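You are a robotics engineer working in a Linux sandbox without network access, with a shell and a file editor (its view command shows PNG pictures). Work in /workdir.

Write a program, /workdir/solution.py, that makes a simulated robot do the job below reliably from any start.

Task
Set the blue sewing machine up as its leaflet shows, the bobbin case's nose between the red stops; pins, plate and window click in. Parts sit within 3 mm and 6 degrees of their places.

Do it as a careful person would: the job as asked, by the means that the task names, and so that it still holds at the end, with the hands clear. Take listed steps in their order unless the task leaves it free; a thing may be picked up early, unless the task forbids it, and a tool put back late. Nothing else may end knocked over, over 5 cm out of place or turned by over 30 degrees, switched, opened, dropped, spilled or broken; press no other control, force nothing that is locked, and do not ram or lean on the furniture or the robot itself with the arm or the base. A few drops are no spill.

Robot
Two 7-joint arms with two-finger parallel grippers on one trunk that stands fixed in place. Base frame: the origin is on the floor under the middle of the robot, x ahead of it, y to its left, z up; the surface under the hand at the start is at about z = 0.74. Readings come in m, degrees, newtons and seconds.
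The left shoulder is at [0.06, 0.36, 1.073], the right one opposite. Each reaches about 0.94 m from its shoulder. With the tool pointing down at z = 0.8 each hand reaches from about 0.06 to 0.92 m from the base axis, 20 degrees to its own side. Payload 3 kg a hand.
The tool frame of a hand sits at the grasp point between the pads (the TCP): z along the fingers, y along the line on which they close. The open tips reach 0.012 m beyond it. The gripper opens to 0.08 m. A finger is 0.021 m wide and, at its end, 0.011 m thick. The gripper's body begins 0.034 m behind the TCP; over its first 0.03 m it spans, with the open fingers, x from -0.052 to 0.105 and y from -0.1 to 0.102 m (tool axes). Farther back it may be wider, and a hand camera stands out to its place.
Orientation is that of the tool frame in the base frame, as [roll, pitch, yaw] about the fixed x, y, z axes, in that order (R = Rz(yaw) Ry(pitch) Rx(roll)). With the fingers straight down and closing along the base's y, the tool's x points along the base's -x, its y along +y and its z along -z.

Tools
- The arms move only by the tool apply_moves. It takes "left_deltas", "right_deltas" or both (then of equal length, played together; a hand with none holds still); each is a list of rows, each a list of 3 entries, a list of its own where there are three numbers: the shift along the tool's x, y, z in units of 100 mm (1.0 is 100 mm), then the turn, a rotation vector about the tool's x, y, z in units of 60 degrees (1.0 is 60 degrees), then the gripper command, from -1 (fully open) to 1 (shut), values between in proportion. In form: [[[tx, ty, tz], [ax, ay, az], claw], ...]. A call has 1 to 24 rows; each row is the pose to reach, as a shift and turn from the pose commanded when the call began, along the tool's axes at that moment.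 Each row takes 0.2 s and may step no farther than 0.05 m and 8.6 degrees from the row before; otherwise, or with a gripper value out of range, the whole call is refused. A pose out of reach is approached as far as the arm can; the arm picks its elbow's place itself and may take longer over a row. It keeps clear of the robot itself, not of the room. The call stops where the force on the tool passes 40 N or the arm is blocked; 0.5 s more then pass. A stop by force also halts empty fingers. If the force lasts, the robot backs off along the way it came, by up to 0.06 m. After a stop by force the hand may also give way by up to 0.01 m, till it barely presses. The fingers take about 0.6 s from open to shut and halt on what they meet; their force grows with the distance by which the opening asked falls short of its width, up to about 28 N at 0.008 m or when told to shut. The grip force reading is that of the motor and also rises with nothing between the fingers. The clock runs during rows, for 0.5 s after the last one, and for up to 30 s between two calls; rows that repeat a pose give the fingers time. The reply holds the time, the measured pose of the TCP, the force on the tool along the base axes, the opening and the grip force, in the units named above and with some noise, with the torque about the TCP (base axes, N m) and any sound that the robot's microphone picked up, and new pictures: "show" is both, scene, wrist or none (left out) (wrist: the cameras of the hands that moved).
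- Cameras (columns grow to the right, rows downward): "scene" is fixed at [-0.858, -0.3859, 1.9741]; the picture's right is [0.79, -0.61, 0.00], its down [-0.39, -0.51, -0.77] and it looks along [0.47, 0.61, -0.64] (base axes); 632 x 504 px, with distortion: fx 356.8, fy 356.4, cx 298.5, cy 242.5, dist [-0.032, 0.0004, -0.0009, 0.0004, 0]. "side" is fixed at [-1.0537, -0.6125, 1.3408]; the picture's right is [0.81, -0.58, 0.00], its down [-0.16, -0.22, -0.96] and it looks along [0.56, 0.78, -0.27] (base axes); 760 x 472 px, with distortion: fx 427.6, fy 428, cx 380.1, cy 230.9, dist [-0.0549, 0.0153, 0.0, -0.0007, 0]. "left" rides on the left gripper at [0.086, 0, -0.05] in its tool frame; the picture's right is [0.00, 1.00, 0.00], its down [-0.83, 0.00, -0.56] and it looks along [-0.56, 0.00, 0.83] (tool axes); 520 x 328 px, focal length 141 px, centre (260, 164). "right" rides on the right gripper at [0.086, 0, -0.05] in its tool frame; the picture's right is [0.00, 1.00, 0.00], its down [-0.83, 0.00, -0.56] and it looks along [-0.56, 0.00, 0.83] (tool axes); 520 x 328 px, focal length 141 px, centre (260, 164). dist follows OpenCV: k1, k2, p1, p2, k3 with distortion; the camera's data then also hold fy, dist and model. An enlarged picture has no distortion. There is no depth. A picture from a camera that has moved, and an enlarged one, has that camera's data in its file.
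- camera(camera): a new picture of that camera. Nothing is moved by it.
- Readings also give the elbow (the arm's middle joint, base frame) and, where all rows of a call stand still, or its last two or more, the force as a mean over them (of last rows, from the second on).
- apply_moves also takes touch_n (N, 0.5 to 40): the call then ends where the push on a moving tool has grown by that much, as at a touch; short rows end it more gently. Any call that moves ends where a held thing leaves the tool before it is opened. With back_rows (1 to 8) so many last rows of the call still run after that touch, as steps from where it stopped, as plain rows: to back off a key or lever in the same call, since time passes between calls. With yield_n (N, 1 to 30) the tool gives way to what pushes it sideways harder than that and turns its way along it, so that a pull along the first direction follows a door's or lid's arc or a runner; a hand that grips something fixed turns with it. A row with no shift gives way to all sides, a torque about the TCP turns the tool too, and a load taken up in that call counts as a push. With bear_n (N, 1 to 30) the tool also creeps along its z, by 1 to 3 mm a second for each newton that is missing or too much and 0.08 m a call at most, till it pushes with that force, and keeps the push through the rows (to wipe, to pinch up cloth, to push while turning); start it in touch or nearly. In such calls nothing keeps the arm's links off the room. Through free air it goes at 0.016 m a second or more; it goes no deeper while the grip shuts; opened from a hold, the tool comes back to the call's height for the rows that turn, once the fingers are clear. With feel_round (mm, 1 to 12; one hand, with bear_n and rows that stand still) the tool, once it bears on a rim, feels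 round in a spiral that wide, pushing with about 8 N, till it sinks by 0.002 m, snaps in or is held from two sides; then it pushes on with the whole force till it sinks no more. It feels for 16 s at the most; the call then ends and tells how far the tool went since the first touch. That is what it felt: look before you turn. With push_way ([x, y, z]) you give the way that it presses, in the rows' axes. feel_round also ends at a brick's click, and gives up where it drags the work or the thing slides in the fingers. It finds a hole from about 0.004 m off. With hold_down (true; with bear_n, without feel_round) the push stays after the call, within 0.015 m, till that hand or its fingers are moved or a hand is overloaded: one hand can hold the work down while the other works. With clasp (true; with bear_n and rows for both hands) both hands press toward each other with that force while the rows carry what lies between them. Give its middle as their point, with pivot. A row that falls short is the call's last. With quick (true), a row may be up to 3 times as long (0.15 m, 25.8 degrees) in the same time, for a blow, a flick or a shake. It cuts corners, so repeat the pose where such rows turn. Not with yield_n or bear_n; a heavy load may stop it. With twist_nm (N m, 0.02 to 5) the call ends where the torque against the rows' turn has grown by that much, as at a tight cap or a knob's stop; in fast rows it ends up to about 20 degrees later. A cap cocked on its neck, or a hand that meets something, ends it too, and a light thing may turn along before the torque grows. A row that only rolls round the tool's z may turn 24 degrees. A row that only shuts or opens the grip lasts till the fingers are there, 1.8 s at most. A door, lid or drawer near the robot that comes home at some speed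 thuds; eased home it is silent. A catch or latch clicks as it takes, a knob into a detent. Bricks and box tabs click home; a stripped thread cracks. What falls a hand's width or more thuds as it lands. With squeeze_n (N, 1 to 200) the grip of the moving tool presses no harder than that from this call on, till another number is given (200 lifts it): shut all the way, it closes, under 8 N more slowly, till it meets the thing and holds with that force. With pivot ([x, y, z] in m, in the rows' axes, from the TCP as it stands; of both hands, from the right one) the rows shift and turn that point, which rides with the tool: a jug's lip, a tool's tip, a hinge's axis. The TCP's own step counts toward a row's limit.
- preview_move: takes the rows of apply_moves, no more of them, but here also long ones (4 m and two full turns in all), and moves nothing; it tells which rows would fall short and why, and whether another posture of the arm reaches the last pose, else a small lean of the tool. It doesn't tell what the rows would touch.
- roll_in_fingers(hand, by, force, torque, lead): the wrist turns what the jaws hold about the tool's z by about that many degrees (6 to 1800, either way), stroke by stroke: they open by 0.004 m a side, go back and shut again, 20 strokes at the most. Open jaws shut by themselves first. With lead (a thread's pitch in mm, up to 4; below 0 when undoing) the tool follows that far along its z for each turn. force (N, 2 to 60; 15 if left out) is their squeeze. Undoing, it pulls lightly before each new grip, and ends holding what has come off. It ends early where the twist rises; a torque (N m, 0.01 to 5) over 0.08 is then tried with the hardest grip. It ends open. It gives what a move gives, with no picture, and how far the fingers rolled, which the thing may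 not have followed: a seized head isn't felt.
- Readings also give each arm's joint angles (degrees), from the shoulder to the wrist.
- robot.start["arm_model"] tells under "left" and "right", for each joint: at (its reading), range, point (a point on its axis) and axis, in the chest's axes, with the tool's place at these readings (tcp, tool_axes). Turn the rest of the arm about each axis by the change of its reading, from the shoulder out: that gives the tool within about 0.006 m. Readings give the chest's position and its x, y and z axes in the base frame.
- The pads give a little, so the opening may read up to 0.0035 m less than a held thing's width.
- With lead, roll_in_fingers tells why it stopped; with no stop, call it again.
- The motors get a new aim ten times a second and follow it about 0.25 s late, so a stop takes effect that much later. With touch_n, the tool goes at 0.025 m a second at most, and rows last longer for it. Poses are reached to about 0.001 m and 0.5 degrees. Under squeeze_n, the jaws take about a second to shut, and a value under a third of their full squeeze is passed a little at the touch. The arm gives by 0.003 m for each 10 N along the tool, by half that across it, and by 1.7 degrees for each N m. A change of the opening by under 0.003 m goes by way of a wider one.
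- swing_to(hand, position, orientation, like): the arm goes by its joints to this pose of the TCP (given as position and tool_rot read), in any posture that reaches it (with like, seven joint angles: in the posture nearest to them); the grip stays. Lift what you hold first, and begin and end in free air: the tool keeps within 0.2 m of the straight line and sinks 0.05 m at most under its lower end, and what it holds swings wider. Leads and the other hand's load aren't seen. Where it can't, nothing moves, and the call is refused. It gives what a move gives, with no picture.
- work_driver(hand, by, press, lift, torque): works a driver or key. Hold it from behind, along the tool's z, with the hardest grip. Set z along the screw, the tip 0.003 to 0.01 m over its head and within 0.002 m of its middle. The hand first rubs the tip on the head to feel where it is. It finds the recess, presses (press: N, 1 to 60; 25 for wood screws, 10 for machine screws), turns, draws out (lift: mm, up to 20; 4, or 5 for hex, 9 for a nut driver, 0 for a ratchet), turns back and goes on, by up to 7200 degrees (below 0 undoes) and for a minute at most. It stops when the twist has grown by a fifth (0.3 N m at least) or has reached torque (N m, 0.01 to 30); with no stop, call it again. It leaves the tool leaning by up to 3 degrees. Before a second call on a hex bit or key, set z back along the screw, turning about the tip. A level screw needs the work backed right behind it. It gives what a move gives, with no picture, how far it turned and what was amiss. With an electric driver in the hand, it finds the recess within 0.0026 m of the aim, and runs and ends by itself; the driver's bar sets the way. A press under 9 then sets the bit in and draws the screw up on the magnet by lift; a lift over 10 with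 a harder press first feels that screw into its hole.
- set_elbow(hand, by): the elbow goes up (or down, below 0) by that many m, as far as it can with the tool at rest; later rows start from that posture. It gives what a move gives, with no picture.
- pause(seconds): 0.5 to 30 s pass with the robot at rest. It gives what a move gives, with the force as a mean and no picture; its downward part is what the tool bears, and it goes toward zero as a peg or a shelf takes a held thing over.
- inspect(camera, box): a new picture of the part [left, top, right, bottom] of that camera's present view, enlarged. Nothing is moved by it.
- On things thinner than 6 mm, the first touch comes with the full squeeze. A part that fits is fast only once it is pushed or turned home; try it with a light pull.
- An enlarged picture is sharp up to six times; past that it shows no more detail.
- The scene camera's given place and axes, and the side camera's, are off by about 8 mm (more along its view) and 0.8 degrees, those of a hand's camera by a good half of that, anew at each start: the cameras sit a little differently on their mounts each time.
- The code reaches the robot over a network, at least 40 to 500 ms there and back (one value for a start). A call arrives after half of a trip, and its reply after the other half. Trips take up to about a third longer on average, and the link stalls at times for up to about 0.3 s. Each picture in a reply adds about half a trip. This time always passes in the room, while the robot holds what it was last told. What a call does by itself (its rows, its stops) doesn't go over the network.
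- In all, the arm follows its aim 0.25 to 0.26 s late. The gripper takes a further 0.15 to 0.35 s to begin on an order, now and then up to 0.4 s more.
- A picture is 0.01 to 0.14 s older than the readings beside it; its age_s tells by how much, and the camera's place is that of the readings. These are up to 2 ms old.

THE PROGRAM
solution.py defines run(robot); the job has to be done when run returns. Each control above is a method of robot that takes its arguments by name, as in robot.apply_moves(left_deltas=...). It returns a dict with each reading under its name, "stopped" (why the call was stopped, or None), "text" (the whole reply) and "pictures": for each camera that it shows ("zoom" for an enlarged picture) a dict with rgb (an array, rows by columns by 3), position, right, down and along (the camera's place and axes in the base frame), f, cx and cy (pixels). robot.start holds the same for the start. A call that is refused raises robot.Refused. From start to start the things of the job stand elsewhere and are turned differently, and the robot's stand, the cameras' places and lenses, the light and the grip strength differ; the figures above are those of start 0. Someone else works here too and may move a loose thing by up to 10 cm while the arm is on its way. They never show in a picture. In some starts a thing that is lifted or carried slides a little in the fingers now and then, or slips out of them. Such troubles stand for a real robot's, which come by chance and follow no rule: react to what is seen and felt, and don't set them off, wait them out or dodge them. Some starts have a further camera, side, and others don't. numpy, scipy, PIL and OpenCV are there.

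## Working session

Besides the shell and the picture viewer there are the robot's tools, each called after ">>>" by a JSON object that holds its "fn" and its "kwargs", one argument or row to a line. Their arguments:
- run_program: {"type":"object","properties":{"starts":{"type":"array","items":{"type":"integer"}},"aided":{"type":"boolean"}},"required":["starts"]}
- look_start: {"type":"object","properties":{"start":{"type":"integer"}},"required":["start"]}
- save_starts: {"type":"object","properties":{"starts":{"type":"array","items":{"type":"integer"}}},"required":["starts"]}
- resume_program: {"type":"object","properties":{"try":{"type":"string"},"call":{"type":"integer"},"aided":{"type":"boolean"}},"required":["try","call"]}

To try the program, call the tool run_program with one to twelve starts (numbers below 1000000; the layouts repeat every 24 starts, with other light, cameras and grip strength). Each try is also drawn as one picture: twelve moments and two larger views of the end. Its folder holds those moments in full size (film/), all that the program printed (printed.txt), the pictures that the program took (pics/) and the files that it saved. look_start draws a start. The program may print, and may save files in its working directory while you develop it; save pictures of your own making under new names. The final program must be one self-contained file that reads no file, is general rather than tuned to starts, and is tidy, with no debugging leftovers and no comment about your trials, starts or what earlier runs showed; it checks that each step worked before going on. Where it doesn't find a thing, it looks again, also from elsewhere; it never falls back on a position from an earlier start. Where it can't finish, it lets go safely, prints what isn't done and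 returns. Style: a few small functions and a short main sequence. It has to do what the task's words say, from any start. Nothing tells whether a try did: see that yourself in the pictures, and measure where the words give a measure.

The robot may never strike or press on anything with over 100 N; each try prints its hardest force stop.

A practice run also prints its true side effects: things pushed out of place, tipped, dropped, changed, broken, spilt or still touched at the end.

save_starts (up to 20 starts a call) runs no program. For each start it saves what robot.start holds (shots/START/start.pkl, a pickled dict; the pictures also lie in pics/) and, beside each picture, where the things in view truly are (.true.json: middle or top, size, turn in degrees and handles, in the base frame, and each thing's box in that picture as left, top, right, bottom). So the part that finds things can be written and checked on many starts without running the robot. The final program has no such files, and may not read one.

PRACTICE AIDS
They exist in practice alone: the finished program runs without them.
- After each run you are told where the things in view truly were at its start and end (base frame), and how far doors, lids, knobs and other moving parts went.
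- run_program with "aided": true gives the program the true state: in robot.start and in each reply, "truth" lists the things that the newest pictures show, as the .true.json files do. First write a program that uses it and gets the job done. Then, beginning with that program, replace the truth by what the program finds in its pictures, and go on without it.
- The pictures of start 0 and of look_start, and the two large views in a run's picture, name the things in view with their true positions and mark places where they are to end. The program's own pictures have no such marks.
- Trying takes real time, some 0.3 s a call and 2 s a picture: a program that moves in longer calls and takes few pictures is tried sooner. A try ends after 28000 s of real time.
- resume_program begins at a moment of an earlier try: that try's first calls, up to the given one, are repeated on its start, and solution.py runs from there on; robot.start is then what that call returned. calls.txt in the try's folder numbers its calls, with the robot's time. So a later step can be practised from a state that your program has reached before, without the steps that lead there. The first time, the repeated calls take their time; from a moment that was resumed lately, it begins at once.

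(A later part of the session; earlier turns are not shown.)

```bash
cd /workdir && cat src/d_arm.py src/e_find.py
```

```text
# ---------------------------------------------------------------- an arm

BODY_POINTS = skin(BODY)
REACH = 719     # from the shoulder to the wrist


class Arm:
    def __init__(self, robot, side, things):
        self.robot, self.side, self.things = robot, side, things
        self.sign = 1 if side == "left" else -1
        self.shoulder = 1000 * np.add(robot.start["arm_model"][side]["point"][0], robot.start["chest position"])
        self.focal, self.mount = robot.start["pictures"][side]["f"], np.zeros(6)
        self.held, self.grip = None, None           # the thing in the fingers and its pose in the tool's axes
        self.other, self.clicks = None, 0
        self.note(robot.start)
        self.opening = 80

    def note(self, reply):
        roll, pitch, yaw = reply[self.side + "_tool_rot"]
        self.pose = frame(1000 * np.array(reply[self.side + "_position"]), yaw, pitch, roll)
        self.width, self.joints = 1000 * reply[self.side + "_gripper_width"], reply[self.side + "_joint angles"]
        self.torque = np.array(reply[self.side + "_wrist_torque"])
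        if self.held:
            self.held.pose = self.pose @ self.grip

    def rows(self, poses):
        rows, spin, claw = [], np.zeros(3), float(np.clip(1 - self.opening / 40, -1, 1))
        for step in inv(self.pose) @ np.array(poses):
            short = turn_vector(step)
            spin = min(short, short - 360 * unit(short), key=lambda way: norm(way - spin))
            rows.append([(step[:3, 3] / 100).tolist(), (spin / 60).tolist(), claw])
        return {self.side + "_deltas": rows}

    def play(self, poses, **options):
        """Runs through the poses. Gives why it stopped, or None."""
        for first in range(0, len(poses), 24):
            reply = self.robot.apply_moves(**self.rows(poses[first:first + 24]), show="none", **options)
            self.note(reply)
            self.clicks += reply["text"].count("snap") - reply["text"].count("pop")
            if self.held and "left the tool" in reply["text"]:
                name, self.held = self.held.name, None
                raise Trouble(f"the {name} slipped out of the fingers")
            if reply["stopped"] or "out of reach" in reply["text"] and norm((self.pose - poses[first:first + 24][-1])[:3, 3]) > 3:
                return reply["stopped"] or "out of reach"

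    def split(self, pose):
        """An orientation as the lean of the fingers and a yaw within the range of the last joint."""
        axis = np.cross((0, 0, -1), pose[:3, 2])
        lean = unit(axis) * np.degrees(np.arccos(np.clip(-pose[2, 2], -1, 1)))
        least = azimuth(pose[:3, 3] - self.shoulder) - 180 - 45 * self.sign
        return np.r_[lean, (heading(moved(pose, 0, -lean) @ tool(0)) - least) % 360 + least]

    def between(self, waypoints, step=35, angle=7.5):
        """Poses along straight lines through the waypoints, without the first."""
        poses = []
        for start, end in zip(waypoints, waypoints[1:]):
            a, b = np.r_[start[:3, 3], self.split(start)], np.r_[end[:3, 3], self.split(end)]
            count = int(np.ceil(max(norm((b - a)[:3]) / step, 1.1 * norm((b - a)[3:]) / angle) - 1e-6))
            poses += [moved(tool(x[:3], x[6]), 0, x[3:6]) for x in np.linspace(a, b, count + 1)[1:]]
        return poses or waypoints[-1:]

    def go(self, *waypoints, step=35, **options):
        poses = self.between([self.pose, *waypoints], step)
        stopped = self.play(poses + poses[-1:], **options)
        if stopped:
            raise Trouble(f"the {self.side} hand was stopped: {stopped}")

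    def settle(self, goal, within=0.35, tries=4):
        """Comes to the goal closely: a dying wiggle frees the joints from their friction."""
        for _ in range(tries):
            if norm((self.pose - goal)[:3, 3]) < within:
                return
            sizes = np.linspace(1, 0, 9) * (-1) ** np.arange(9)
            self.play([moved(goal, s * np.array([1.3, 1.3, 0.6]), s * np.full(3, 0.4)) for s in sizes], touch_n=10)

    def touch(self, goal, force, step=1.0):
        """Moves slowly toward the goal. Tells whether it met that force on the way."""
        return self.play(self.between([self.pose, goal], step), touch_n=force) is not None

    def feel_round(self, width, force):
        """Bears down and feels round in a spiral until the held thing sinks."""
        self.play([self.pose] * 3, bear_n=force, feel_round=width, push_way=(-self.pose[2, :3]).tolist())

    def set_opening(self, opening):
        self.opening = opening
        return self.play([self.pose] * 2)

    def wrist(self, pose):
        hub = at(pose, (0, 0, -207))
        back = self.shoulder - hub
        return hub, hub + 88 * unit(back - pose[:3, 2] * (back @ pose[:3, 2]))

    def spare_reach(self, pose):
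        """How far the arm is from being stretched, or from the end of its wrist's joints."""
        wrist = self.wrist(pose)[1] - self.shoulder
        length, level = norm(wrist), norm(wrist[:2])
        if length > REACH:
            return REACH - length
        slope = np.degrees(np.arctan2(-wrist[2], level) + np.arccos((length ** 2 + 47600) / (786 * length))) + 12
        forward = np.degrees(np.arctan2(pose[:2, 2] @ wrist[:2] / level, -pose[2, 2]))
        spin = self.sign * (self.split(pose)[3] - np.degrees(np.arctan2(wrist[1], wrist[0])))
        return min(REACH - length, 3 * (122.5 - slope - forward), 2 * (112 - spin), 2 * (spin + 202))

    def clearance(self, pose, opening=None, ignore=(), load=None):
        """The least distance of hand, forearm and load (a thing and its grip) from everything else."""
        held, grip = load or (self.held, self.grip)
        hub, wrist = self.wrist(pose)
        joints = [hub] + [wrist + d * unit(self.shoulder - wrist + (0, 0, 120)) for d in range(0, 161, 40)]
        points = np.vstack([joints, at(pose, BULGES[:, :3]), at(pose, BODY_POINTS)])
        radii = np.r_[56, np.full(len(joints) - 1, 68), BULGES[:, 3], np.zeros(len(BODY_POINTS))]
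        least = (points[:, 2] - radii).min() - TABLE
        tips = fingers(self.width if opening is None else opening)
        points = np.vstack([points, at(pose, tips)] + ([at(pose @ grip, held.shape.points)] if held else []))
        radii = np.pad(radii, (0, len(points) - len(radii)))
        for thing in self.things:
            if thing.pose is not None and thing is not held and thing not in ignore:
                if thing.distance(pose[:3, 3]) < 330:
                    slender = at(inv(pose) @ thing.pose, thing.shape.slender_points)
                    least = min(least, (thing.distance(points) - radii).min(), distance(BODY, slender).min(initial=99))
        return least

    def way_out(self, pose):
        """Short steps that lead from a tight place into the open."""
        def margin(step):
            return min(self.clearance(step), self.spare_reach(step)) + step[2, 3] / 50

        path = [pose]
        while len(path) < 16 and margin(path[-1]) < 50 + pose[2, 3] / 50:
            length = np.clip(2 * self.clearance(path[-1]), 15, 35)
            shifts = length * unit(np.array(list(product((-1, -0.3, 0, 0.3, 1), (-1, 0, 1), (0, 1)))))
            step = max((moved(path[-1], shift) for shift in shifts if shift.any()), key=margin)
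            path.append(max((moved(step, 0, spin) for spin in [(0, 0, 0), *np.eye(3) * 3, *np.eye(3) * -3]), key=margin))
        return path[1:]

    def routes(self, goal, is_tight):
        """Ways to the goal: straight, or across at some height, nearer to the robot at either end if need be."""
        def exits(pose, way_out, height):
            level = raised(pose, TABLE + height - pose[2, 3])
            yield from ([], [level])
            for back in np.outer((70, 110, 160), unit((self.shoulder - pose[:3, 3]) * (1, 1, 0))):
                yield from ([moved(pose, back), moved(level, back)], [moved(level, back)])
            if way_out:
                yield from (way_out + rest for rest in exits(way_out[-1], [], height))

        ends = [(pose, self.way_out(pose) if is_tight else []) for pose in (self.pose, goal)]
        return sorted(([*start, *end[::-1], goal] for height in (70, 100, 130, 170, 220, 300, 380, 440)
                       for start, end in product(*(exits(*end, height) for end in ends))), key=self.cost)

    def cost(self, route):
        """A route's length. With a load, it counts the more the higher it runs and the nearer to the table's edge."""
        corners = np.array([pose[:3, 3] for pose in (self.pose, *route)])
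        x, _, z = np.linspace(corners[:-1], corners[1:], 7).T
        danger = 0
        if self.held:
            danger = (z - TABLE) / 60 * (1 + (85 / np.maximum(x - self.things[0].pose[0, 3] - TABLE_EDGE, 10)) ** 2)
        return (norm(np.diff(corners, axis=0), axis=1)[:, None] * (1 + danger * np.ones(7))).mean(1).sum() + len(route)

    def clear_routes(self, goal):
        """The routes that keep their distance from everything, the generous ones first."""
        ends, gaps, verdicts = [(pose[:3, 3], self.clearance(pose)) for pose in (self.pose, goal)], {}, {}

        def has_room(pose, most, widening):
            if (key := pose.round(3).tobytes()) not in gaps:
                gaps[key] = self.clearance(pose) if self.spare_reach(pose) > 0 else -99
            return gaps[key] > min([most] + [gap - 2 + widening * norm(pose[:3, 3] - end) for end, gap in ends])

        def is_clear(start, end, margins):
            if (key := (start.tobytes(), end.tobytes(), margins)) not in verdicts:
                poses = self.between([start, end], 20, 12)
                verdicts[key] = all(has_room(pose, *margins) for pose in poses[::-4] + poses)
            return verdicts[key]

        routes = cache(lambda is_tight: self.routes(goal, is_tight))
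        tries = ((20, 0.1), False), ((8, 0), False), ((8, 0), True), ((2.5, 0), False), ((2.5, 0), True)
        for margins, is_tight in tries if ends[1][1] > 0 and self.spare_reach(goal) > 0 else ():
            for route in routes(is_tight):
                if all(is_clear(start, end, margins) for start, end in zip([self.pose] + route, route)):
                    yield route

    def follow(self, route):
        """Goes along the route, the slower the nearer it comes to anything, and by feel where it is very near."""
        poses = [self.pose] + self.between([self.pose, *route])
        gaps = [self.clearance(pose) for pose in poses]
        legs = [(min(gaps[i:i + 2]), poses[i:i + 2]) for i in range(len(poses) - 1)]
        for is_tight, some in groupby(legs, key=lambda leg: leg[0] < 6):
            steps = [pose for gap, leg in some for pose in self.between(leg, max(12, 1.5 * gap))]
            self.go(*steps, **({"touch_n": 15} if is_tight else {}))

    def travel(self, goal, then=(), untwist=True):
        """Goes to the goal by a clear way, if there is one and the arm can go on to the later poses."""
        route = None
        for route in islice(self.clear_routes(goal), 0, 17, 8):
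            rows = self.between([self.pose, *route, *then], 400, 45)
            if "short" not in self.robot.preview_move(**self.rows(rows[:24]))["text"]:
                self.follow(route)
                return True
        if route and untwist and self.is_twisted():
            self.park()
            return self.travel(goal, then, False)
        return False

    def reach(self, goal, then=(), untwist=True):
        if not self.travel(goal, then, untwist):
            raise Trouble(f"the {self.side} hand has no clear way to {goal[:3, 3].round()}")

    def is_twisted(self):
        return max(abs(self.joints[2]), abs(self.joints[4])) > 30

    def park(self):
        """Goes to the resting place, where the upper arm stands upright and can be turned back."""
        rest = tool((570, 430 * self.sign, TABLE + 400))
        if norm(self.pose - rest) > 10:
            self.travel(rest, untwist=False) or self.reach(moved(self.pose, (rest - self.pose)[:3, 3]), untwist=False)
        if self.is_twisted() or norm(self.pose - rest) > 10:
            self.note(self.robot.swing_to(hand=self.side, position=(rest[:3, 3] / 1000).tolist(),
                                          orientation=[180, 0, 180], like=[0, 0, 0, 115, 0, 65, 0]))

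    def look(self, point, radius):
        """An enlarged picture of what lies within radius of the point."""
        x, y, depth = at(inv(self.pose @ CAMERA), point) - self.mount[:3]
        scale = self.focal / max(depth, 20)
        middle, half = (260, 164) + scale * np.array([x, y]), max(scale * radius, 20)
        half = np.minimum(np.array([520 / 328, 1]) * half, (260, 164))
        middle = np.clip(middle, half, (520, 328) - half)
        window = [int(round(v)) for v in (*middle - half, *middle + half)]
        return View(self.robot.inspect(camera=self.side, box=window)["pictures"]["zoom"], self.pose, self.mount)


def viewpoint(point, away, yaw, tilt, lean):
    """The hand's pose from which its camera sees the point that far away and lean degrees off its axis."""
    pose = tool((0, 0, 0), yaw, tilt)
    return moved(pose, point - at(pose @ CAMERA @ frame(roll=-lean), (0, 0, away)))


# ---------------------------------------------------------------- finding things

PARTS = {"left felt": FELT, "right felt": FELT, "plate": PLATE, "cone": CONE, "attachment": ATTACHMENT,
         "pin block": PIN_BLOCK, "bobbin case": CASE, "window": WINDOW, "wound bobbin": WOUND_BOBBIN,
         "hook": HOOK, "bare bobbin": BARE_BOBBIN, "spool holder": HOLDER, "spool": SPOOL}
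LEVELS = (0, 8, TRAY_LEVEL, BASE_TOP, BED_TOP)      # above the table, where a stray part may lie
# The middles of the pictures that cover the table, in the machine's axes.
LEFT_TILES = [(-75, 230), (95, 230), (95, 490), (-75, 490)]
FAR_TILES = [(-120, 60), (-20, 360), (190, 300), (0, 640)]
RIGHT_TILES = [(170, 90), (-120, -100), (-40, -300), (180, -160)]
TOP_TILES = [(50, -90, MACHINE_TOP), (50, 70, MACHINE_TOP)]
# Viewpoints as (distance, yaw, tilt, lean).
HOLE_VIEWS = [(250, 0, -10, -15), (220, 50, -10, -25), (250, 80, 10, 0), (160, 20, 25, -30), (135, 10, 0, 12),
              (220, -40, 0, -5), (300, 0, 30, 0), (200, -50, 25, 10), (190, 65, 30, -10), (150, -20, 15, -15)]
FELT_VIEWS = [(330, 0, 20, 0), (260, -40, 0, -5), (280, -75, -10, -25), (170, -20, 0, -20), (300, 0, -20, 0),
              (250, 50, -10, -25), (280, 80, 10, 0), (170, 30, 10, -32), (240, -70, 25, -10), (220, 45, 25, 10),
              (180, -20, 25, -20), (300, 70, 35, 0)]


def find_machine(arm):
    """The machine's rough pose, from the hand's whole picture."""
    for shift in ((0, 0, 0), (-60, 0, 60), (0, 100, 0), (0, -200, 0)):
        arm.go(moved(arm.pose, shift))
        view = View(arm.robot.camera(camera=arm.side)["pictures"][arm.side], arm.pose, arm.mount)
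        for pose in search(view, MACHINE, frame((700, -200, TABLE)), (200, 250, 0), range(-20, 21, 5), 5, 1):
            return refine([view], MACHINE, pose, (10, 10, 0, 0, 0, 5), reaches=(6, 4, 3))
    raise Trouble("the machine was not found")


def calibrate(arm, shape, pose, point, radius, viewpoints):
    """Looks at a shape from many sides, to learn both its pose and the camera's mount."""
    target = at(pose, point)
    views = (arm.look(target, radius) for stance in viewpoints if arm.travel(viewpoint(target, *stance)))
    views = list(islice(views, 7))
    for span in (22, 6):
        arm.mount, pose, count = fit_mount(views, shape, pose, span)
    print(arm.side, len(views), arm.mount.round(2), pose[:3, 3].round(2), round(heading(pose), 2))
    if count < 4:
        raise Trouble(f"the {arm.side} camera could not be measured")
    return pose


def viewpoints(arm, point, away):
    """Poses with room from which the camera sees the point, the ones nearly above it first."""
    slants = (-10, -10), (0, -10), (-10, 10), (0, 0), (0, 10), (10, 0), (20, 0), (35, -10)
    for yaws, farther in product(((0, -30, 30), np.multiply((90, 135, 180), -arm.sign)), (1, 1.3, 1.7)):
        for yaw, (tilt, lean) in product(yaws, slants):
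            pose = viewpoint(point, farther * away, azimuth(point - arm.shoulder) / 2 + yaw, tilt, lean)
            if arm.spare_reach(pose) > 0 and arm.clearance(pose) > 15:
                if unhidden(np.array([point + (0, 0, 20)]), (pose @ CAMERA)[:3, 3], arm.things[:1]):
                    yield pose


def overview(arm, point, radius, away=370):
    """A picture of what lies around the point, or None."""
    arm.other.park()
    if any(map(arm.travel, islice(viewpoints(arm, point, away), 6))):
        return arm.look(point, radius)


def levels_at(place, thing, things):
    """The heights of the surfaces on which the thing could lie at that place."""
    return [TABLE] + [other.pose[2, 3] + solid[2] + solid[5] for other in things
                      if other is not thing and other.pose is not None for solid in other.shape.solids
                      if distance([solid], np.r_[at(inv(other.pose), place)[:2], solid[2]]) < 1]


def screens(thing, things):
    """The other things that are apt to hide a part of the thing."""
    return [other for other in things
            if other.shape in (MACHINE, PIN, PIN_BLOCK, CONE) and other is not thing and other.pose is not None]


def rest(view, shape, pose, levels, others):
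    """Tells the height of a thing by its size in the picture. If one of the levels is near, it rests on that."""
    pose = refine([view], shape, pose, (9, 9, 15, 0, 0, 0), others)
    ray, drop = shape.middle(pose) - view.eye, min(np.subtract(levels, shape.sole(pose)[2]), key=abs)
    return moved(pose, ray / ray[2] * drop) if abs(drop) < 5 else pose


def is_possible(place, thing, things):
    """Whether nothing else stands at that place and, once the tray is known, something bears the thing there."""
    others = [other for other in things if other is not thing and other.pose is not None and other.shape is not UNKNOWN]
    gap = place[2] - max(levels_at(place, thing, others))
    return gap > -2 and (gap < 6 or all(other.shape is not TRAY for other in others)) and all(
        norm((other.middle - place)[:2]) > 12 for other in others if other.shape.radius < 30)


def spot(sights, thing, things, levels, postures=(np.eye(4),)):
    """Scores and poses, the best first, for the thing at one of the levels in the sights (views and their points)."""
    shape, others, found = thing.shape, screens(thing, things), []
    for (view, point), level, posture in product(sights, levels, postures):
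        size, period = (shape.height / 2, 360) if is_lying(posture) else (shape.radius, shape.period or 1)
        step = 1.5 if size < 25 else 2.5
        yaws = np.arange(0, period, np.degrees(2 * step / max(size, 25)))
        for pose in search(view, shape, frame((*point[:2], TABLE + level)) @ posture, (160, 160, 0), yaws, step, 4):
            if is_possible(shape.sole(pose), thing, things):
                pose = align(view, shape, pose, others, (1.3 * step, 1, 0.8))
                best = refine([view], shape, pose, (3, 3, 5, 0, 0, 0), others, (1,))
                found.append((rating(view, shape, best, others), pose))
    found.sort(key=lambda item: -item[0])
    print("spot", thing.name, *[f"{s:.2f}{at(inv(things[0].pose), shape.middle(p)).round()}{'L' * int(is_lying(p))}" for s, p in found[:3] if s > 0.4])
    return [(score, pose) for score, pose in found if score > 0.5]


def survey(arm, tiles):
    """Pictures of the table beside the machine, each with the point in its middle."""
    points = [at(arm.things[0].pose, (x, y, 0)) for x, y in tiles]
    return [(view, point) for point in points if (view := overview(arm, point, 125))]


def find_laid_out(arm, thing, sights):
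    """The pose of a thing that is still as it was laid out. If the sights don't show it, adds some from elsewhere."""
    tried = []
    for looker, tiles in ((arm, ()), (arm.other, RIGHT_TILES[:1]), (arm, FAR_TILES), (arm, np.add(LEFT_TILES, (40, 60)))):
        sights += survey(looker, tiles)
        if (pose := confirm(arm, thing, spot(sights, thing, arm.things, [thing.shape.level]), tried, 0.7)) is not None:
            return pose
    raise Trouble(f"the {thing.name} was not found")


def find_all(arm, parts, sights):
    """Finds the parts, those first that show most clearly, so that no other is taken for them."""
    def clearness(part):
        scores = [score for score, _ in spot(sights, part, arm.things, [part.shape.level])]
        return max(scores) if scores and part.shape is not BARE_BOBBIN else 0     # The wound bobbin looks like it.

    for part in sorted(parts, key=clearness, reverse=True):
        part.pose = find_laid_out(arm, part, sights)
        arm.things.append(part)
    return parts


def sockets(block):
    """The poses of the pins that stand in the block."""
    return [block.pose @ frame((0, y, 6)) for y in (-27.5, 27.5)]


def find_parts(left, right):
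    """Finds the machine and the parts, and learns the cameras' mounts. Gives the things by name."""
    things = left.things
    machine = Thing("machine", MACHINE, find_machine(right))
    unknown = Thing("unknown", UNKNOWN, machine.pose)
    things += [machine, Thing("leaflet", LEAFLET, machine.pose), unknown]
    left.park()
    machine.pose = calibrate(right, MACHINE_HOLES, machine.pose, (52, -20, MACHINE_TOP), 45, HOLE_VIEWS)
    sights = survey(left, LEFT_TILES)
    calibrate(left, FELT, find_laid_out(left, Thing("felt", FELT), sights), (0, 0, 4), 30, FELT_VIEWS)
    for view, _ in sights:
        view.remount(left.mount)
    parts = {name: Thing(name, shape) for name, shape in PARTS.items()}
    felt, _, plate = find_all(left, list(parts.values())[:3], sights)
    side = np.sign(at(inv(plate.pose), felt.middle)[1])     # The plate and the felts lie at the two ends of the tray.
    things.append(Thing("tray", TRAY, plate.pose @ frame(yaw=90 + 90 * side) @ frame((0, -90, -TRAY_LEVEL))))
    find_all(left, list(parts.values())[3:], sights)
    pins = sorted(sockets(parts["pin block"]), key=lambda pose: norm(pose[:3, 3] - left.shoulder))
    things += [Thing(name, PIN, pose) for name, pose in zip(("right pin", "left pin"), pins)]
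    things.remove(unknown)
    return {thing.name: thing for thing in things}


def measure(view, thing, things, guess, span=10, depth=14, least=0.55):
    """The thing's pose from a close view, if it is within span beside the guess and within depth above or below it."""
    shape, best = thing.shape, (least, None)
    others = screens(thing, things)
    yaws = np.arange(-6, 7, 2) if is_lying(guess) else np.array((-6, 0, 6) if shape.period else (0,))
    for reach, flip in product({0, depth}, (0, 180) if is_lying(guess) else (0,)):
        for pose in search(view, shape, guess, (span, span, reach), yaws + flip, 1, 2, others):
            levels = [shape.sole(guess)[2], TABLE + TRAY_LEVEL] + levels_at(shape.sole(pose), thing, things)
            pose = align(view, shape, rest(view, shape, pose, levels, others) if reach else pose, others)
            score = rating(view, shape, pose, others) - 0.01 * min(abs(pose - guess)[2, 3], 8)
            best = max(best, (score, pose), key=lambda item: item[0])
    print("  measure", thing.name, *(["9 9 9 9"] if best[1] is None else [(best[1] - guess)[:3, 3], round(heading(inv(guess) @ best[1]), 1)]), round(best[0], 2))
    return best[1]


def look_down(arm, point, radius, away):
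    """A picture from above by the nearer hand that gets there, or None."""
    for looker in sorted((arm, arm.other), key=lambda hand: norm(hand.shoulder - point)):
        if view := overview(looker, point, radius, away):
            return view


def look_closely(arm, thing, guess, span, depth=0):
    """The thing's pose if a close look shows it near the guess, or None."""
    shape = thing.shape
    if view := look_down(arm, shape.middle(guess), max(shape.radius, shape.height / 2) + 25, 200 + shape.height / 2):
        return measure(view, thing, arm.things, guess, span, depth, 0.62)


def confirm(arm, thing, guesses, tried, sure=1):
    """The first of the best few guesses that scores above sure or stands a close look. Skips places tried before."""
    for score, pose in guesses[:4]:
        if score > sure:
            return pose
        if all(norm(thing.shape.middle(pose) - place) > 8 for place in tried):
            tried.append(thing.shape.middle(pose))
            if (pose := look_closely(arm, thing, pose, 10, 14)) is not None:
                return pose


def find_anywhere(arm, thing, last, postures):
    """Looks for the thing around the place where it last was, and then all over the table and the machine."""
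    tiles = [(*tile, 0) for tile in LEFT_TILES + FAR_TILES + RIGHT_TILES] + TOP_TILES
    points, tried = sorted(at(arm.things[0].pose, tiles), key=lambda point: norm(point - last)), []
    for point in [np.r_[last[:2], TABLE]] + points:
        if view := look_down(arm, point, 120, 370):
            levels = LEVELS if point[2] < TABLE + 1 else (MACHINE_TOP, MACHINE_TOP + 4)
            if (pose := confirm(arm, thing, spot([(view, point)], thing, arm.things, levels, postures), tried)) is not None:
                return pose


def find_in_block(arm, pin):
    """The pin's pose if it stands in its block, or None."""
    block = next(thing for thing in arm.things if thing.shape is PIN_BLOCK)
    if (pose := find_anywhere(arm, block, block.middle, block.shape.postures)) is not None:
        for other in arm.things:
            if other.shape is PIN and other.pose is not None and block.distance(other.pose[:3, 3]) < 0:
                other.pose = pose @ inv(block.pose) @ other.pose
        block.pose = pose
    for socket in sorted(sockets(block), key=lambda pose: norm(pose[:3, 3] - arm.other.shoulder)):
        if (pose := look_closely(arm, pin, socket, 6)) is not None:
            return pose


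def find_again(arm, thing):
    """Looks for a thing at its seat if it last was there, and otherwise wherever it may have got to."""
    shape, last, thing.pose = thing.shape, thing.pose, None
    was_at_seat = thing.seat is not None and norm((last - thing.seat)[:2, 3]) < 40
    if was_at_seat:
        thing.pose = look_closely(arm, thing, thing.seat, 15)
    if thing.pose is None and shape is PIN and last[2, 3] < TABLE + 25 and not is_lying(last):
        thing.pose = find_in_block(arm, thing)
    if thing.pose is None:
        thing.pose = find_anywhere(arm, thing, shape.middle(last), shape.postures[shape is PIN:])
    if thing.pose is None and not was_at_seat:
        raise Trouble(f"the {thing.name} was not found")
    thing.pose = thing.seat if thing.pose is None else thing.pose
```

```bash
cd /workdir && cat src/f_handle.py
```

```text
# ---------------------------------------------------------------- choosing a grip

def room(arm, hand, hold, thing, rise):
    """How well the arm can come down to that pose, with open fingers round the thing; under 0 if it can't."""
    reach = min(arm.spare_reach(hand), arm.spare_reach(raised(hand, rise)) + 2)
    opening = hold.width + 2 * hold.gap
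    gap = np.interp(reach, (-900, 1, 8, 48), (-900, 0, 5, 12)) if at(hand, fingers(opening))[:, 2].min() > TABLE else -50
    for up in (0, rise / 2, rise) if reach > -15 else ():
        gap = min(gap, arm.clearance(raised(hand, up), opening, [thing]))
        if gap < 0:
            break
    return gap if reach > -15 else gap - 50


def ways(arm, thing, pose, hold, rise=0):
    """The room for each usable way to hold the thing at that pose."""
    rooms = {way: room(arm, pose @ inv(hold.grip(*way)), hold, thing, rise or hold.rise) * (1 - hold.tilts.index(way[1]) / 20)
             for way in product(hold.yaws, hold.tilts, hold.offsets)}
    return {way: value for way, value in rooms.items() if value > 0}


def optimum(value, bounds):
    return differential_evolution(lambda x: -value(x), bounds, strategy="rand1bin", maxiter=50, popsize=20,
                                  atol=0.2, polish=False, seed=0).x


def slanted_hold(arm, thing, hold):
    """The slanted variant of the hold that has the most room at a thing which is hard to get at."""
    shape = thing.shape
    most_roll = 35 if shape in (SPOOL, CONE, ATTACHMENT) else 0

    def variant(x):
        yaw = hold.yaws[int(x[0] * len(hold.yaws) / 360)] if shape.period else round(x[0])
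        return hold.slanted(shape.height, tuple(range(yaw, yaw + 360, shape.period or 15)), x[1], x[2] * most_roll)

    def value(x):
        trial = variant(x)
        grip = trial.grip(trial.yaws[0], *trial.tilts, *trial.offsets)
        return room(arm, thing.pose @ inv(grip), trial, thing, trial.rise) - abs(trial.roll) / 20 - abs(x[1]) / 60

    return variant(optimum(value, [(0, 359.9), (-85, 85) if shape is PIN else (-60, 60), (-1, 1)]))


def handiest(arm, thing, hold):
    """The most room that either hand has at the thing, that hand, and the hold or a slanted variant of it."""
    def best(options):
        return max(((max(ways(hand, thing, thing.pose, option).values(), default=0), hand, option)
                    for hand, option in options), key=lambda item: item[0])

    plain = best([(arm, hold), (arm.other, hold)])
    if plain[0] > 3 or is_lying(thing.pose):
        return plain
    return best([plain[1:]] + [(hand, slanted_hold(hand, thing, hold)) for hand in (arm, arm.other)])


def pairs(here, there, shape):
    """Ways to take a thing here and to leave it there with one grip, the roomiest first."""
    found = [(a, b) for a, b in product(here, there) if a[1:] == b[1:] and (a[0] - b[0]) % (shape.period or 1) == 0]
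    return sorted(found, key=lambda pair: 1 / here[pair[0]] + 1 / there[pair[1]])


def free_places(things, thing, postures):
    """Poses in which the thing can rest on the table for a while, the handiest first."""
    others = [other for other in things if other is not thing and other.pose is not None]
    spots = sorted(product(range(-150, 100, 40), range(-30, 500, 40)), key=lambda p: norm(np.subtract(p, (-70, 215))))
    for (x, y), posture in product(spots, postures):
        pose = things[0].pose @ frame((x, y, 0)) @ posture
        if min(other.distance(at(pose, thing.shape.points)).min() for other in others) > 20:
            yield pose


# ---------------------------------------------------------------- picking up

def look_at(arm, thing, span=10):
    """Notes the pose of a thing that the camera faces."""
    view = arm.look(thing.middle, max(thing.shape.radius, thing.shape.height / 2) + span)
    pose = measure(view, thing, arm.things, thing.pose, span, 0 if thing.shape is PIN else 14)
    if pose is None:
        raise Trouble(f"the {thing.name} is not where it should be")
    thing.pose = pose


def face(arm, thing, hand, then=()):
    """Brings the camera, turned as on that hand, to where it sees the thing from above. Tells whether it got there."""
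    camera = hand @ CAMERA
    away = max(150, 2.8 * thing.shape.radius) + thing.shape.height / 2
    best = moved(hand, thing.middle - away * unit(camera[:3, 2] - (0, 0, 0.9)) - camera[:3, 3])
    poses = (best, moved(best, 30 * unit(arm.shoulder - best[:3, 3]))) if camera[2, 2] < -0.25 else ()
    poses = chain(poses, viewpoints(arm, thing.middle, away + 30))
    return any(arm.travel(pose, then) for pose in islice(poses, 5) if arm.clearance(pose) > 3)


def close_on(arm, thing, hold, grip):
    if arm.set_opening(0):
        arm.set_opening(0)
    print("  width", arm.width)
    if not -4 - abs(hold.roll) / 2 < arm.width + 1 - hold.width < 4:
        arm.set_opening(hold.width + 2 * hold.gap)
        raise Trouble(f"the fingers missed the {thing.name}")
    arm.held, arm.grip = thing, inv(arm.pose) @ thing.pose
    arm.grip[1, 3] = grip[1, 3]


def grasp(arm, thing, hold, grip):
    """Measures the thing's place, comes down on it, closes the fingers and lifts it."""
    look_at(arm, thing)
    hand = thing.pose @ inv(grip)
    thing.misses += 1
    arm.reach(raised(hand, min(hold.rise, at(thing.pose, thing.shape.points)[:, 2].max() - hand[2, 3] + 35)))
    if arm.touch(hand, 4, 3) and (arm.pose - hand)[2, 3] > 2:
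        raise Trouble(f"the fingers met something above the {thing.name}")
    arm.settle(hand, 0.7, 1)
    close_on(arm, thing, hold, grip)
    thing.misses -= 1
    arm.go(raised(arm.pose, 0.8 * hold.rise))


def best_room(rooms, there, shape):
    return max((rooms[way] for way, _ in pairs(rooms, there, shape)), default=0)


def pick(arm, thing, hold, there):
    """Takes the thing in a way that suits one of the ways there. Tells whether the arm could get at it."""
    here, best = ways(arm, thing, thing.pose, hold), {}
    for way, later in pairs(here, there, thing.shape):
        best.setdefault(way, later)
    options = list(best.items())[:4 + thing.misses]
    for way, later in options[thing.misses:] + options[:thing.misses]:
        hand = thing.pose @ inv(hold.grip(*way))
        arm.other.park()
        arm.opening = hold.width + 2 * hold.gap
        if face(arm, thing, hand, [hand]):
            print(" ", arm.side, "way", way, round(here[way], 1), later, round(there[later], 1))
            thing.pose = thing.pose @ frame(yaw=way[0] - later[0])
            grasp(arm, thing, hold, hold.grip(*later))
            return True
    return False


CORNER = (95, 197)      # beside the machine, where the left hand gets at things
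CONE_BY_TIP = Hold(25.5, 85.5, (-15, 0))
REACHING = Hold(27, 30, (0, 27, 40, 50))


def pushing_pose(arm, thing, ahead, shift, yaws):
    """The roomiest pose from which the rim of the held cone pushes the thing ahead: its room, itself and its yaw."""
    contact = frame(thing.pose[:3, 3] + (shift - thing.shape.radius) * ahead, azimuth(ahead))

    def hand(x):
        yaw, pitch, roll, height = x
        return contact @ frame((0, 0, height), 0, pitch, roll) @ frame((-19, 0, 0), yaw - azimuth(ahead)) @ inv(arm.grip)

    def value(x):
        reach = 3 * arm.spare_reach(hand(x))
        return reach - 50 if reach < -30 else min(reach, arm.clearance(hand(x), ignore=[thing]), 12 * (27 / x[3]) ** 4)

    best = optimum(value, [yaws, (-35, -6), (-25, 25), (27, 50)])
    print("  shove", value(best), best)
    return value(best), hand(best), best[0]


def shove(arm, thing, stroke, yaws):
    """Pushes the thing along the table, as far as there is room, and looks where it has got to.

    Gives the pose at which the hand began and the yaws to go on with, or None if there was no room at all."""
    ahead = unit(stroke)
    gap, start, yaw = pushing_pose(arm, thing, ahead, -5, yaws)
    for length in norm(stroke) / np.array((1, 2, 4)) if gap > 0.5 else ():
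        gap, end, end_yaw = pushing_pose(arm, thing, ahead, length, (yaw - 15, yaw + 15))
        if gap > 0.5:
            arm.reach(start)
            arm.touch(end, 8, 4)
            pushed = moved(thing.pose, length * ahead + (arm.pose - end)[:3, 3] * (1, 1, 0))
            arm.touch(arm.between([arm.pose, start], 7)[0], 15, 4)
            seen = measure(arm.look(thing.shape.middle(pushed), 40), thing, arm.things, pushed, 12, 0)
            thing.pose = pushed if seen is None else seen
            return start, (end_yaw - 20, end_yaw + 20)


def next_stroke(arm, thing):
    """A short and clear way along the table that brings the thing nearer to the machine's corner, or None."""
    way = at(arm.things[0].pose, (*CORNER, 0)) - thing.pose[:3, 3]
    others = [other for other in arm.things if other not in (thing, arm.held)]
    for angle in (0, 15, -15, 30, -30, 45, -45) if norm(way) > 10 else ():
        stroke = turn((0, 0, angle)) @ way * min(1, 30 / norm(way)) * (1, 1, 0)
        points = np.vstack([at(moved(thing.pose, share * stroke), thing.shape.points) for share in (0.5, 1)])
        if all(other.distance(points).min() > 4 for other in others):
            return stroke


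def push_out(arm, thing, cone):
    """If the thing stands behind the machine, where no hand fits, pushes it out with the cone to lengthen the hand."""
    x, y, _ = at(inv(arm.things[0].pose), thing.middle)
    if x < 105 or y > 215 or max(ways(arm.other, thing, thing.pose, REACHING).values(), default=0) > 5:
        return
    fetch(arm, cone, CONE_BY_TIP, dict.fromkeys(product((0,), CONE_BY_TIP.tilts, CONE_BY_TIP.offsets), 12))
    check_grip(arm)
    trail, yaws = [], (0, 360)
    while len(trail) < 8 and (stroke := next_stroke(arm, thing)) is not None and (done := shove(arm, thing, stroke, yaws)):
        start, yaws = done
        trail.append(start)
    while trail and arm.clearance(arm.pose, ignore=[thing]) < 3.5:
        arm.touch(trail.pop(), 15, 4)
    set_aside(arm)


def loosened(thing, hold):
    """A hold that will do to move the thing, and the postures in which it can then be set down."""
    shape, yaws = thing.shape, range(0, 360, 45)
    if shape is PIN:
        return hold, [frame(yaw=yaw) @ PIN.postures[1] for yaw in yaws]
    if is_lying(thing.pose):
        width = 2 * (shape.middle(thing.pose) - shape.sole(thing.pose))[2]
        hold = Hold(width, shape.height / 2 - 9, (-60, -68, -76, 60), offsets=((3, 0, 0),), edge=0)
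        return hold, [frame((0, 0, max(0, 20 - shape.height / 2)), yaw) for yaw in yaws]
    if 8 < shape.height < 20 and thing.pose[2, 3] > TABLE + 30:
        hold = replace(hold, offsets=((0, 0, shape.height - hold.height - 3.7),))
    return hold if shape is FELT else replace(hold, tilts=(0, 15, -15, 27, -27, 40, -40, 50, -50)), [np.eye(4)]


def relay(arm, thing, hold, suits, least=0):
    """Lets the hand that has most room, if that is more than least, move the thing to a place that suits."""
    loose, postures = loosened(thing, hold)
    most, helper, loose = handiest(arm, thing, loose)
    for place in islice(filter(suits, free_places(arm.things, thing, postures)), 4 * len(postures) * (most > least)):
        if pick(helper, thing, loose, ways(helper, thing, place, loose)):
            return put_down(helper, place)


def fetch(arm, thing, hold, there):
    """Gets the thing into the arm's hand, held in one of the ways there."""
    def room_at(place):
        return best_room(ways(arm, thing, place, hold), there, thing.shape)

    def suits(place):
        return is_lying(thing.pose) and thing.shape.period or room_at(place) > 3

    if (room := room_at(thing.pose)) < 3:
        relay(arm, thing, hold, suits, 2 * room)
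    if not pick(arm, thing, hold, there):
        relay(arm, thing, hold, suits)
        if not pick(arm, thing, hold, there):
            raise Trouble(f"neither hand can get at the {thing.name}")


def clear_well(arm, cone):
    """If the cone stands where the hand has to be for the work in the well, moves it away."""
    hand = at(tool(at(arm.things[0].pose, (*WELL, WELL_FLOOR + 20)), 0, 27), BODY_POINTS)

    def suits(place, gap=50):
        return distance(CONE.solids, at(inv(place), hand)).min() > gap

    if not suits(cone.pose, 8):
        relay(arm, cone, CONE_BY_TIP, suits)


def bearing(grip):
    """The heading of a tilted hand's fingers in the axes of the thing that it holds."""
    return np.degrees(np.arctan2(grip[2, 1], grip[2, 0]))


def meet(giver, grip):
    """Carries the held thing to the lowest place where the other hand, facing the giver, can take it with that grip."""
    thing, taker = giver.held, giver.other
    giver.grip = giver.grip @ frame(yaw=bearing(giver.grip) - bearing(grip) + 180)
    tilt = np.degrees(np.arccos(giver.grip[2, :3] @ grip[2, :3])) / 2
    for z, y, x in product((150, 190, 230, 270), (340, 380, 300), (-50, -90)):
        hand = tool(at(giver.things[0].pose, (x, y, z)), -90 * taker.sign, tilt)
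        poses = (giver, hand @ grip @ inv(giver.grip)), (taker, hand), (taker, hand @ frame((0, 0, -90)))
        if all(min(arm.spare_reach(pose), arm.clearance(pose, ignore=[thing])) > 20 for arm, pose in poses):
            if giver.travel(poses[0][1]):
                return
    raise Trouble(f"the hands have no room to pass the {thing.name}")


def hand_over(giver, hold, grip):
    """Passes the held round thing to the other hand."""
    thing, taker = giver.held, giver.other
    meet(giver, grip)
    check_grip(giver)
    taker.opening = hold.width + 20
    hand = thing.pose @ inv(grip)
    taker.reach(hand @ frame((0, 0, -90)))
    taker.go(hand @ frame((0, 0, -25)))
    taker.touch(hand, 4, 3)
    taker.settle(hand, 0.7, 1)
    close_on(taker, thing, hold, grip)
    giver.held = None
    giver.set_opening(hold.width + 20)
    giver.go(giver.pose @ frame((0, 0, -90)))
    giver.park()


# ---------------------------------------------------------------- putting down

def check_grip(arm):
    """Looks at the thing in the fingers and notes how far it has slid and turned."""
    thing, shape, half = arm.held, arm.held.shape, arm.width / 2 + 0.5
    view = arm.look(thing.middle, max(24, shape.radius + 10, shape.height / 2 + 10))
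    pads = [Thing("", Shape([box(-9, 9, half, half + 15, -34, 12), box(-9, 9, -half - 15, -half, -34, 12)]), arm.pose)]
    is_edge_on = shape.height < 20 and shape is not HOOK and unit(at(inv(thing.pose), view.eye))[2] < 0.45
    best = thing.pose if is_edge_on else best_fit(view, shape, thing.pose, arm.pose, pads)
    if shape is CASE:
        best = pointed(view, shape, best, 40)
    print("  held", round(arm.width, 1), "agree", round(agreement(view, shape, thing.pose, pads), 2), round(agreement(view, shape, best, pads), 2), "shift 0", (best - thing.pose)[:3, 3], turn_vector(inv(thing.pose) @ best))
    thing.pose, arm.grip = best, inv(arm.pose) @ best


def best_fit(view, shape, pose, hand, others):
    """The pose into which a thing has slid between the fingers of that hand; the noted one unless the view is clear."""
    pivot = hand @ frame((0, 0, 9))
    unslid = refine([view], shape, pose, (0, 1, 0, 0, 0, 0), others, axes=pivot)
    starts = [unslid]
    for pitch in (0, -10, 10):
        turned = pivot @ frame(pitch=pitch) @ inv(pivot) @ unslid
        starts += search(view, shape, turned, (6, 0, 6), step=0.75, count=1, others=others, axes=hand)

    def merit(fit):
        shift = norm(at(fit, shape.points) - at(unslid, shape.points), axis=1).mean()
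        return agreement(view, shape, fit, others) - 0.02 * shift - 0.005 * norm(turn_vector(inv(pose) @ fit))

    best = max((refine([view], shape, start, (2, 0.3, 2, 0, 4, 0), others, axes=pivot) for start in starts), key=merit)
    return best if merit(best) > merit(unslid) + 0.04 else pose


def above(arm, seat):
    return (arm.held.pose - seat)[2, 3]


def lower(arm, seat, entry, leave, shy):
    """Brings the held thing to entry above its seat and shy short of it, then down to leave above it.

    If it catches on a rim, feels round for the way in."""
    arm.reach(raised(seat @ inv(arm.grip), entry + 18), [seat @ inv(arm.grip)])
    check_grip(arm)
    hand = seat @ inv(arm.grip)
    start = raised(seat @ frame((-shy, 0, 0)) @ inv(arm.grip), entry)
    if not arm.touch(start, 3, 4):
        arm.settle(start)
    for width in (3, 5, 8, None):
        if not arm.touch(raised(arm.pose, max(leave - 1 - above(arm, seat), -8)), 3) and above(arm, seat) > leave + 1:
            arm.touch(raised(arm.pose, leave - 1 - above(arm, seat)), 4, 3)
        print("  lowered", (arm.pose - hand)[:3, 3])
        if above(arm, seat) < leave + 2:
            break
        if not width:
            raise Trouble(f"the {arm.held.name} does not go in")
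        arm.feel_round(width, 8)
    centred = raised(hand, above(arm, seat) + 0.5)
    if norm((arm.pose - centred)[:2, 3]) > 1 and not arm.touch(centred, 3):
        arm.settle(centred, 0.5, 1)
        print("  lowered", (arm.pose - hand)[:3, 3])


def let_go(arm, pose, gap, rise):
    """Opens the fingers by gap a side and draws them up."""
    arm.set_opening(arm.width + 1 + 2 * gap)
    arm.held.pose, arm.held = pose, None
    arm.go(raised(arm.pose, max(rise, 25)), step=15)


def put_down(arm, place):
    shape = arm.held.shape
    arm.reach(raised(place @ inv(arm.grip), 25))
    check_grip(arm)
    hand = place @ inv(arm.grip)
    arm.touch(raised(hand, 4), 3, 4)
    arm.touch(raised(hand, -3), 2)
    print("  put down", (arm.pose - hand)[:3, 3])
    let_go(arm, raised(place, TABLE - shape.sole(place)[2]), 5, shape.height + 25)


@dataclass
class Press:
    """How the finger tips press on the middle of a part."""
    height: float                 # at which they come to rest above the part's seat
    opening: float = 0
    tilt: float = 27
    yaw: float = 0
    sway: tuple = (2.5, 2.5, 0)   # along x, along y and about z, to rub the part in
    drag: tuple = (0, 0)          # how far it is rubbed along x, and along y away from the finger that meets it first


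def rub(arm, shift, sway):
    """Presses down and sways while it goes by the shift, so that a part under the tips finds its seat."""
    poses = []
    for angle in np.linspace(0, 4 * np.pi, 23):
        size = min(1, angle / 2, (4 * np.pi - angle) / 2)
        x, y, twist = size * np.multiply(sway, (np.cos(angle), np.sin(angle), np.sin(angle / 2)))
        poses.append(moved(arm.pose, np.multiply(shift, min(1, angle / 4)) + (x, y, 0), (0, 0, twist)))
    arm.play(poses, bear_n=5, push_way=(-arm.pose[2, :3]).tolist())
    arm.go(raised(arm.pose, 5))


def press(arm, part, seat, how, clicks):
    """Presses on a part until it is down and there have been that many clicks; rubs it if it stands proud."""
    arm.other.park()
    arm.opening, snaps = how.opening, arm.clicks < clicks
    tips = frame((-10.5 * min(how.tilt / 15, 1), 0, -12))
    hand, home = (tool(at(pose, (0, 0, how.height)), how.yaw, how.tilt) @ tips for pose in (part.pose, seat))
    arm.reach(moved(hand, (-3, 0, 20)))
    for rubs_left in (3, 2, 1, 0):
        arm.touch(raised(hand, 7), 3, 4)
        torque = arm.torque
        arm.touch(raised(hand, -6), 12 if snaps else 3)
        height, downhill = (arm.pose - home)[2, 3], np.sign(torque - arm.torque)[0]
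        print("  pressed", (arm.pose - home)[:3, 3], arm.clicks, arm.torque - torque)
        is_home = arm.clicks >= clicks if snaps else -1.5 < height < 0.8
        if is_home or height < -4 or not rubs_left:
            break
        rub(arm, np.multiply((*how.drag, 0), (1, downhill, 0)) + (home - hand)[:3, 3] * (1, 1, 0), how.sway)
        hand = home
    arm.go(raised(arm.pose, 8), moved(arm.pose, (-3, 0, 20)))
    if not is_home:
        part.pose = raised(seat, max(height, 0))
        raise Trouble(f"the {part.name} is not home")
```

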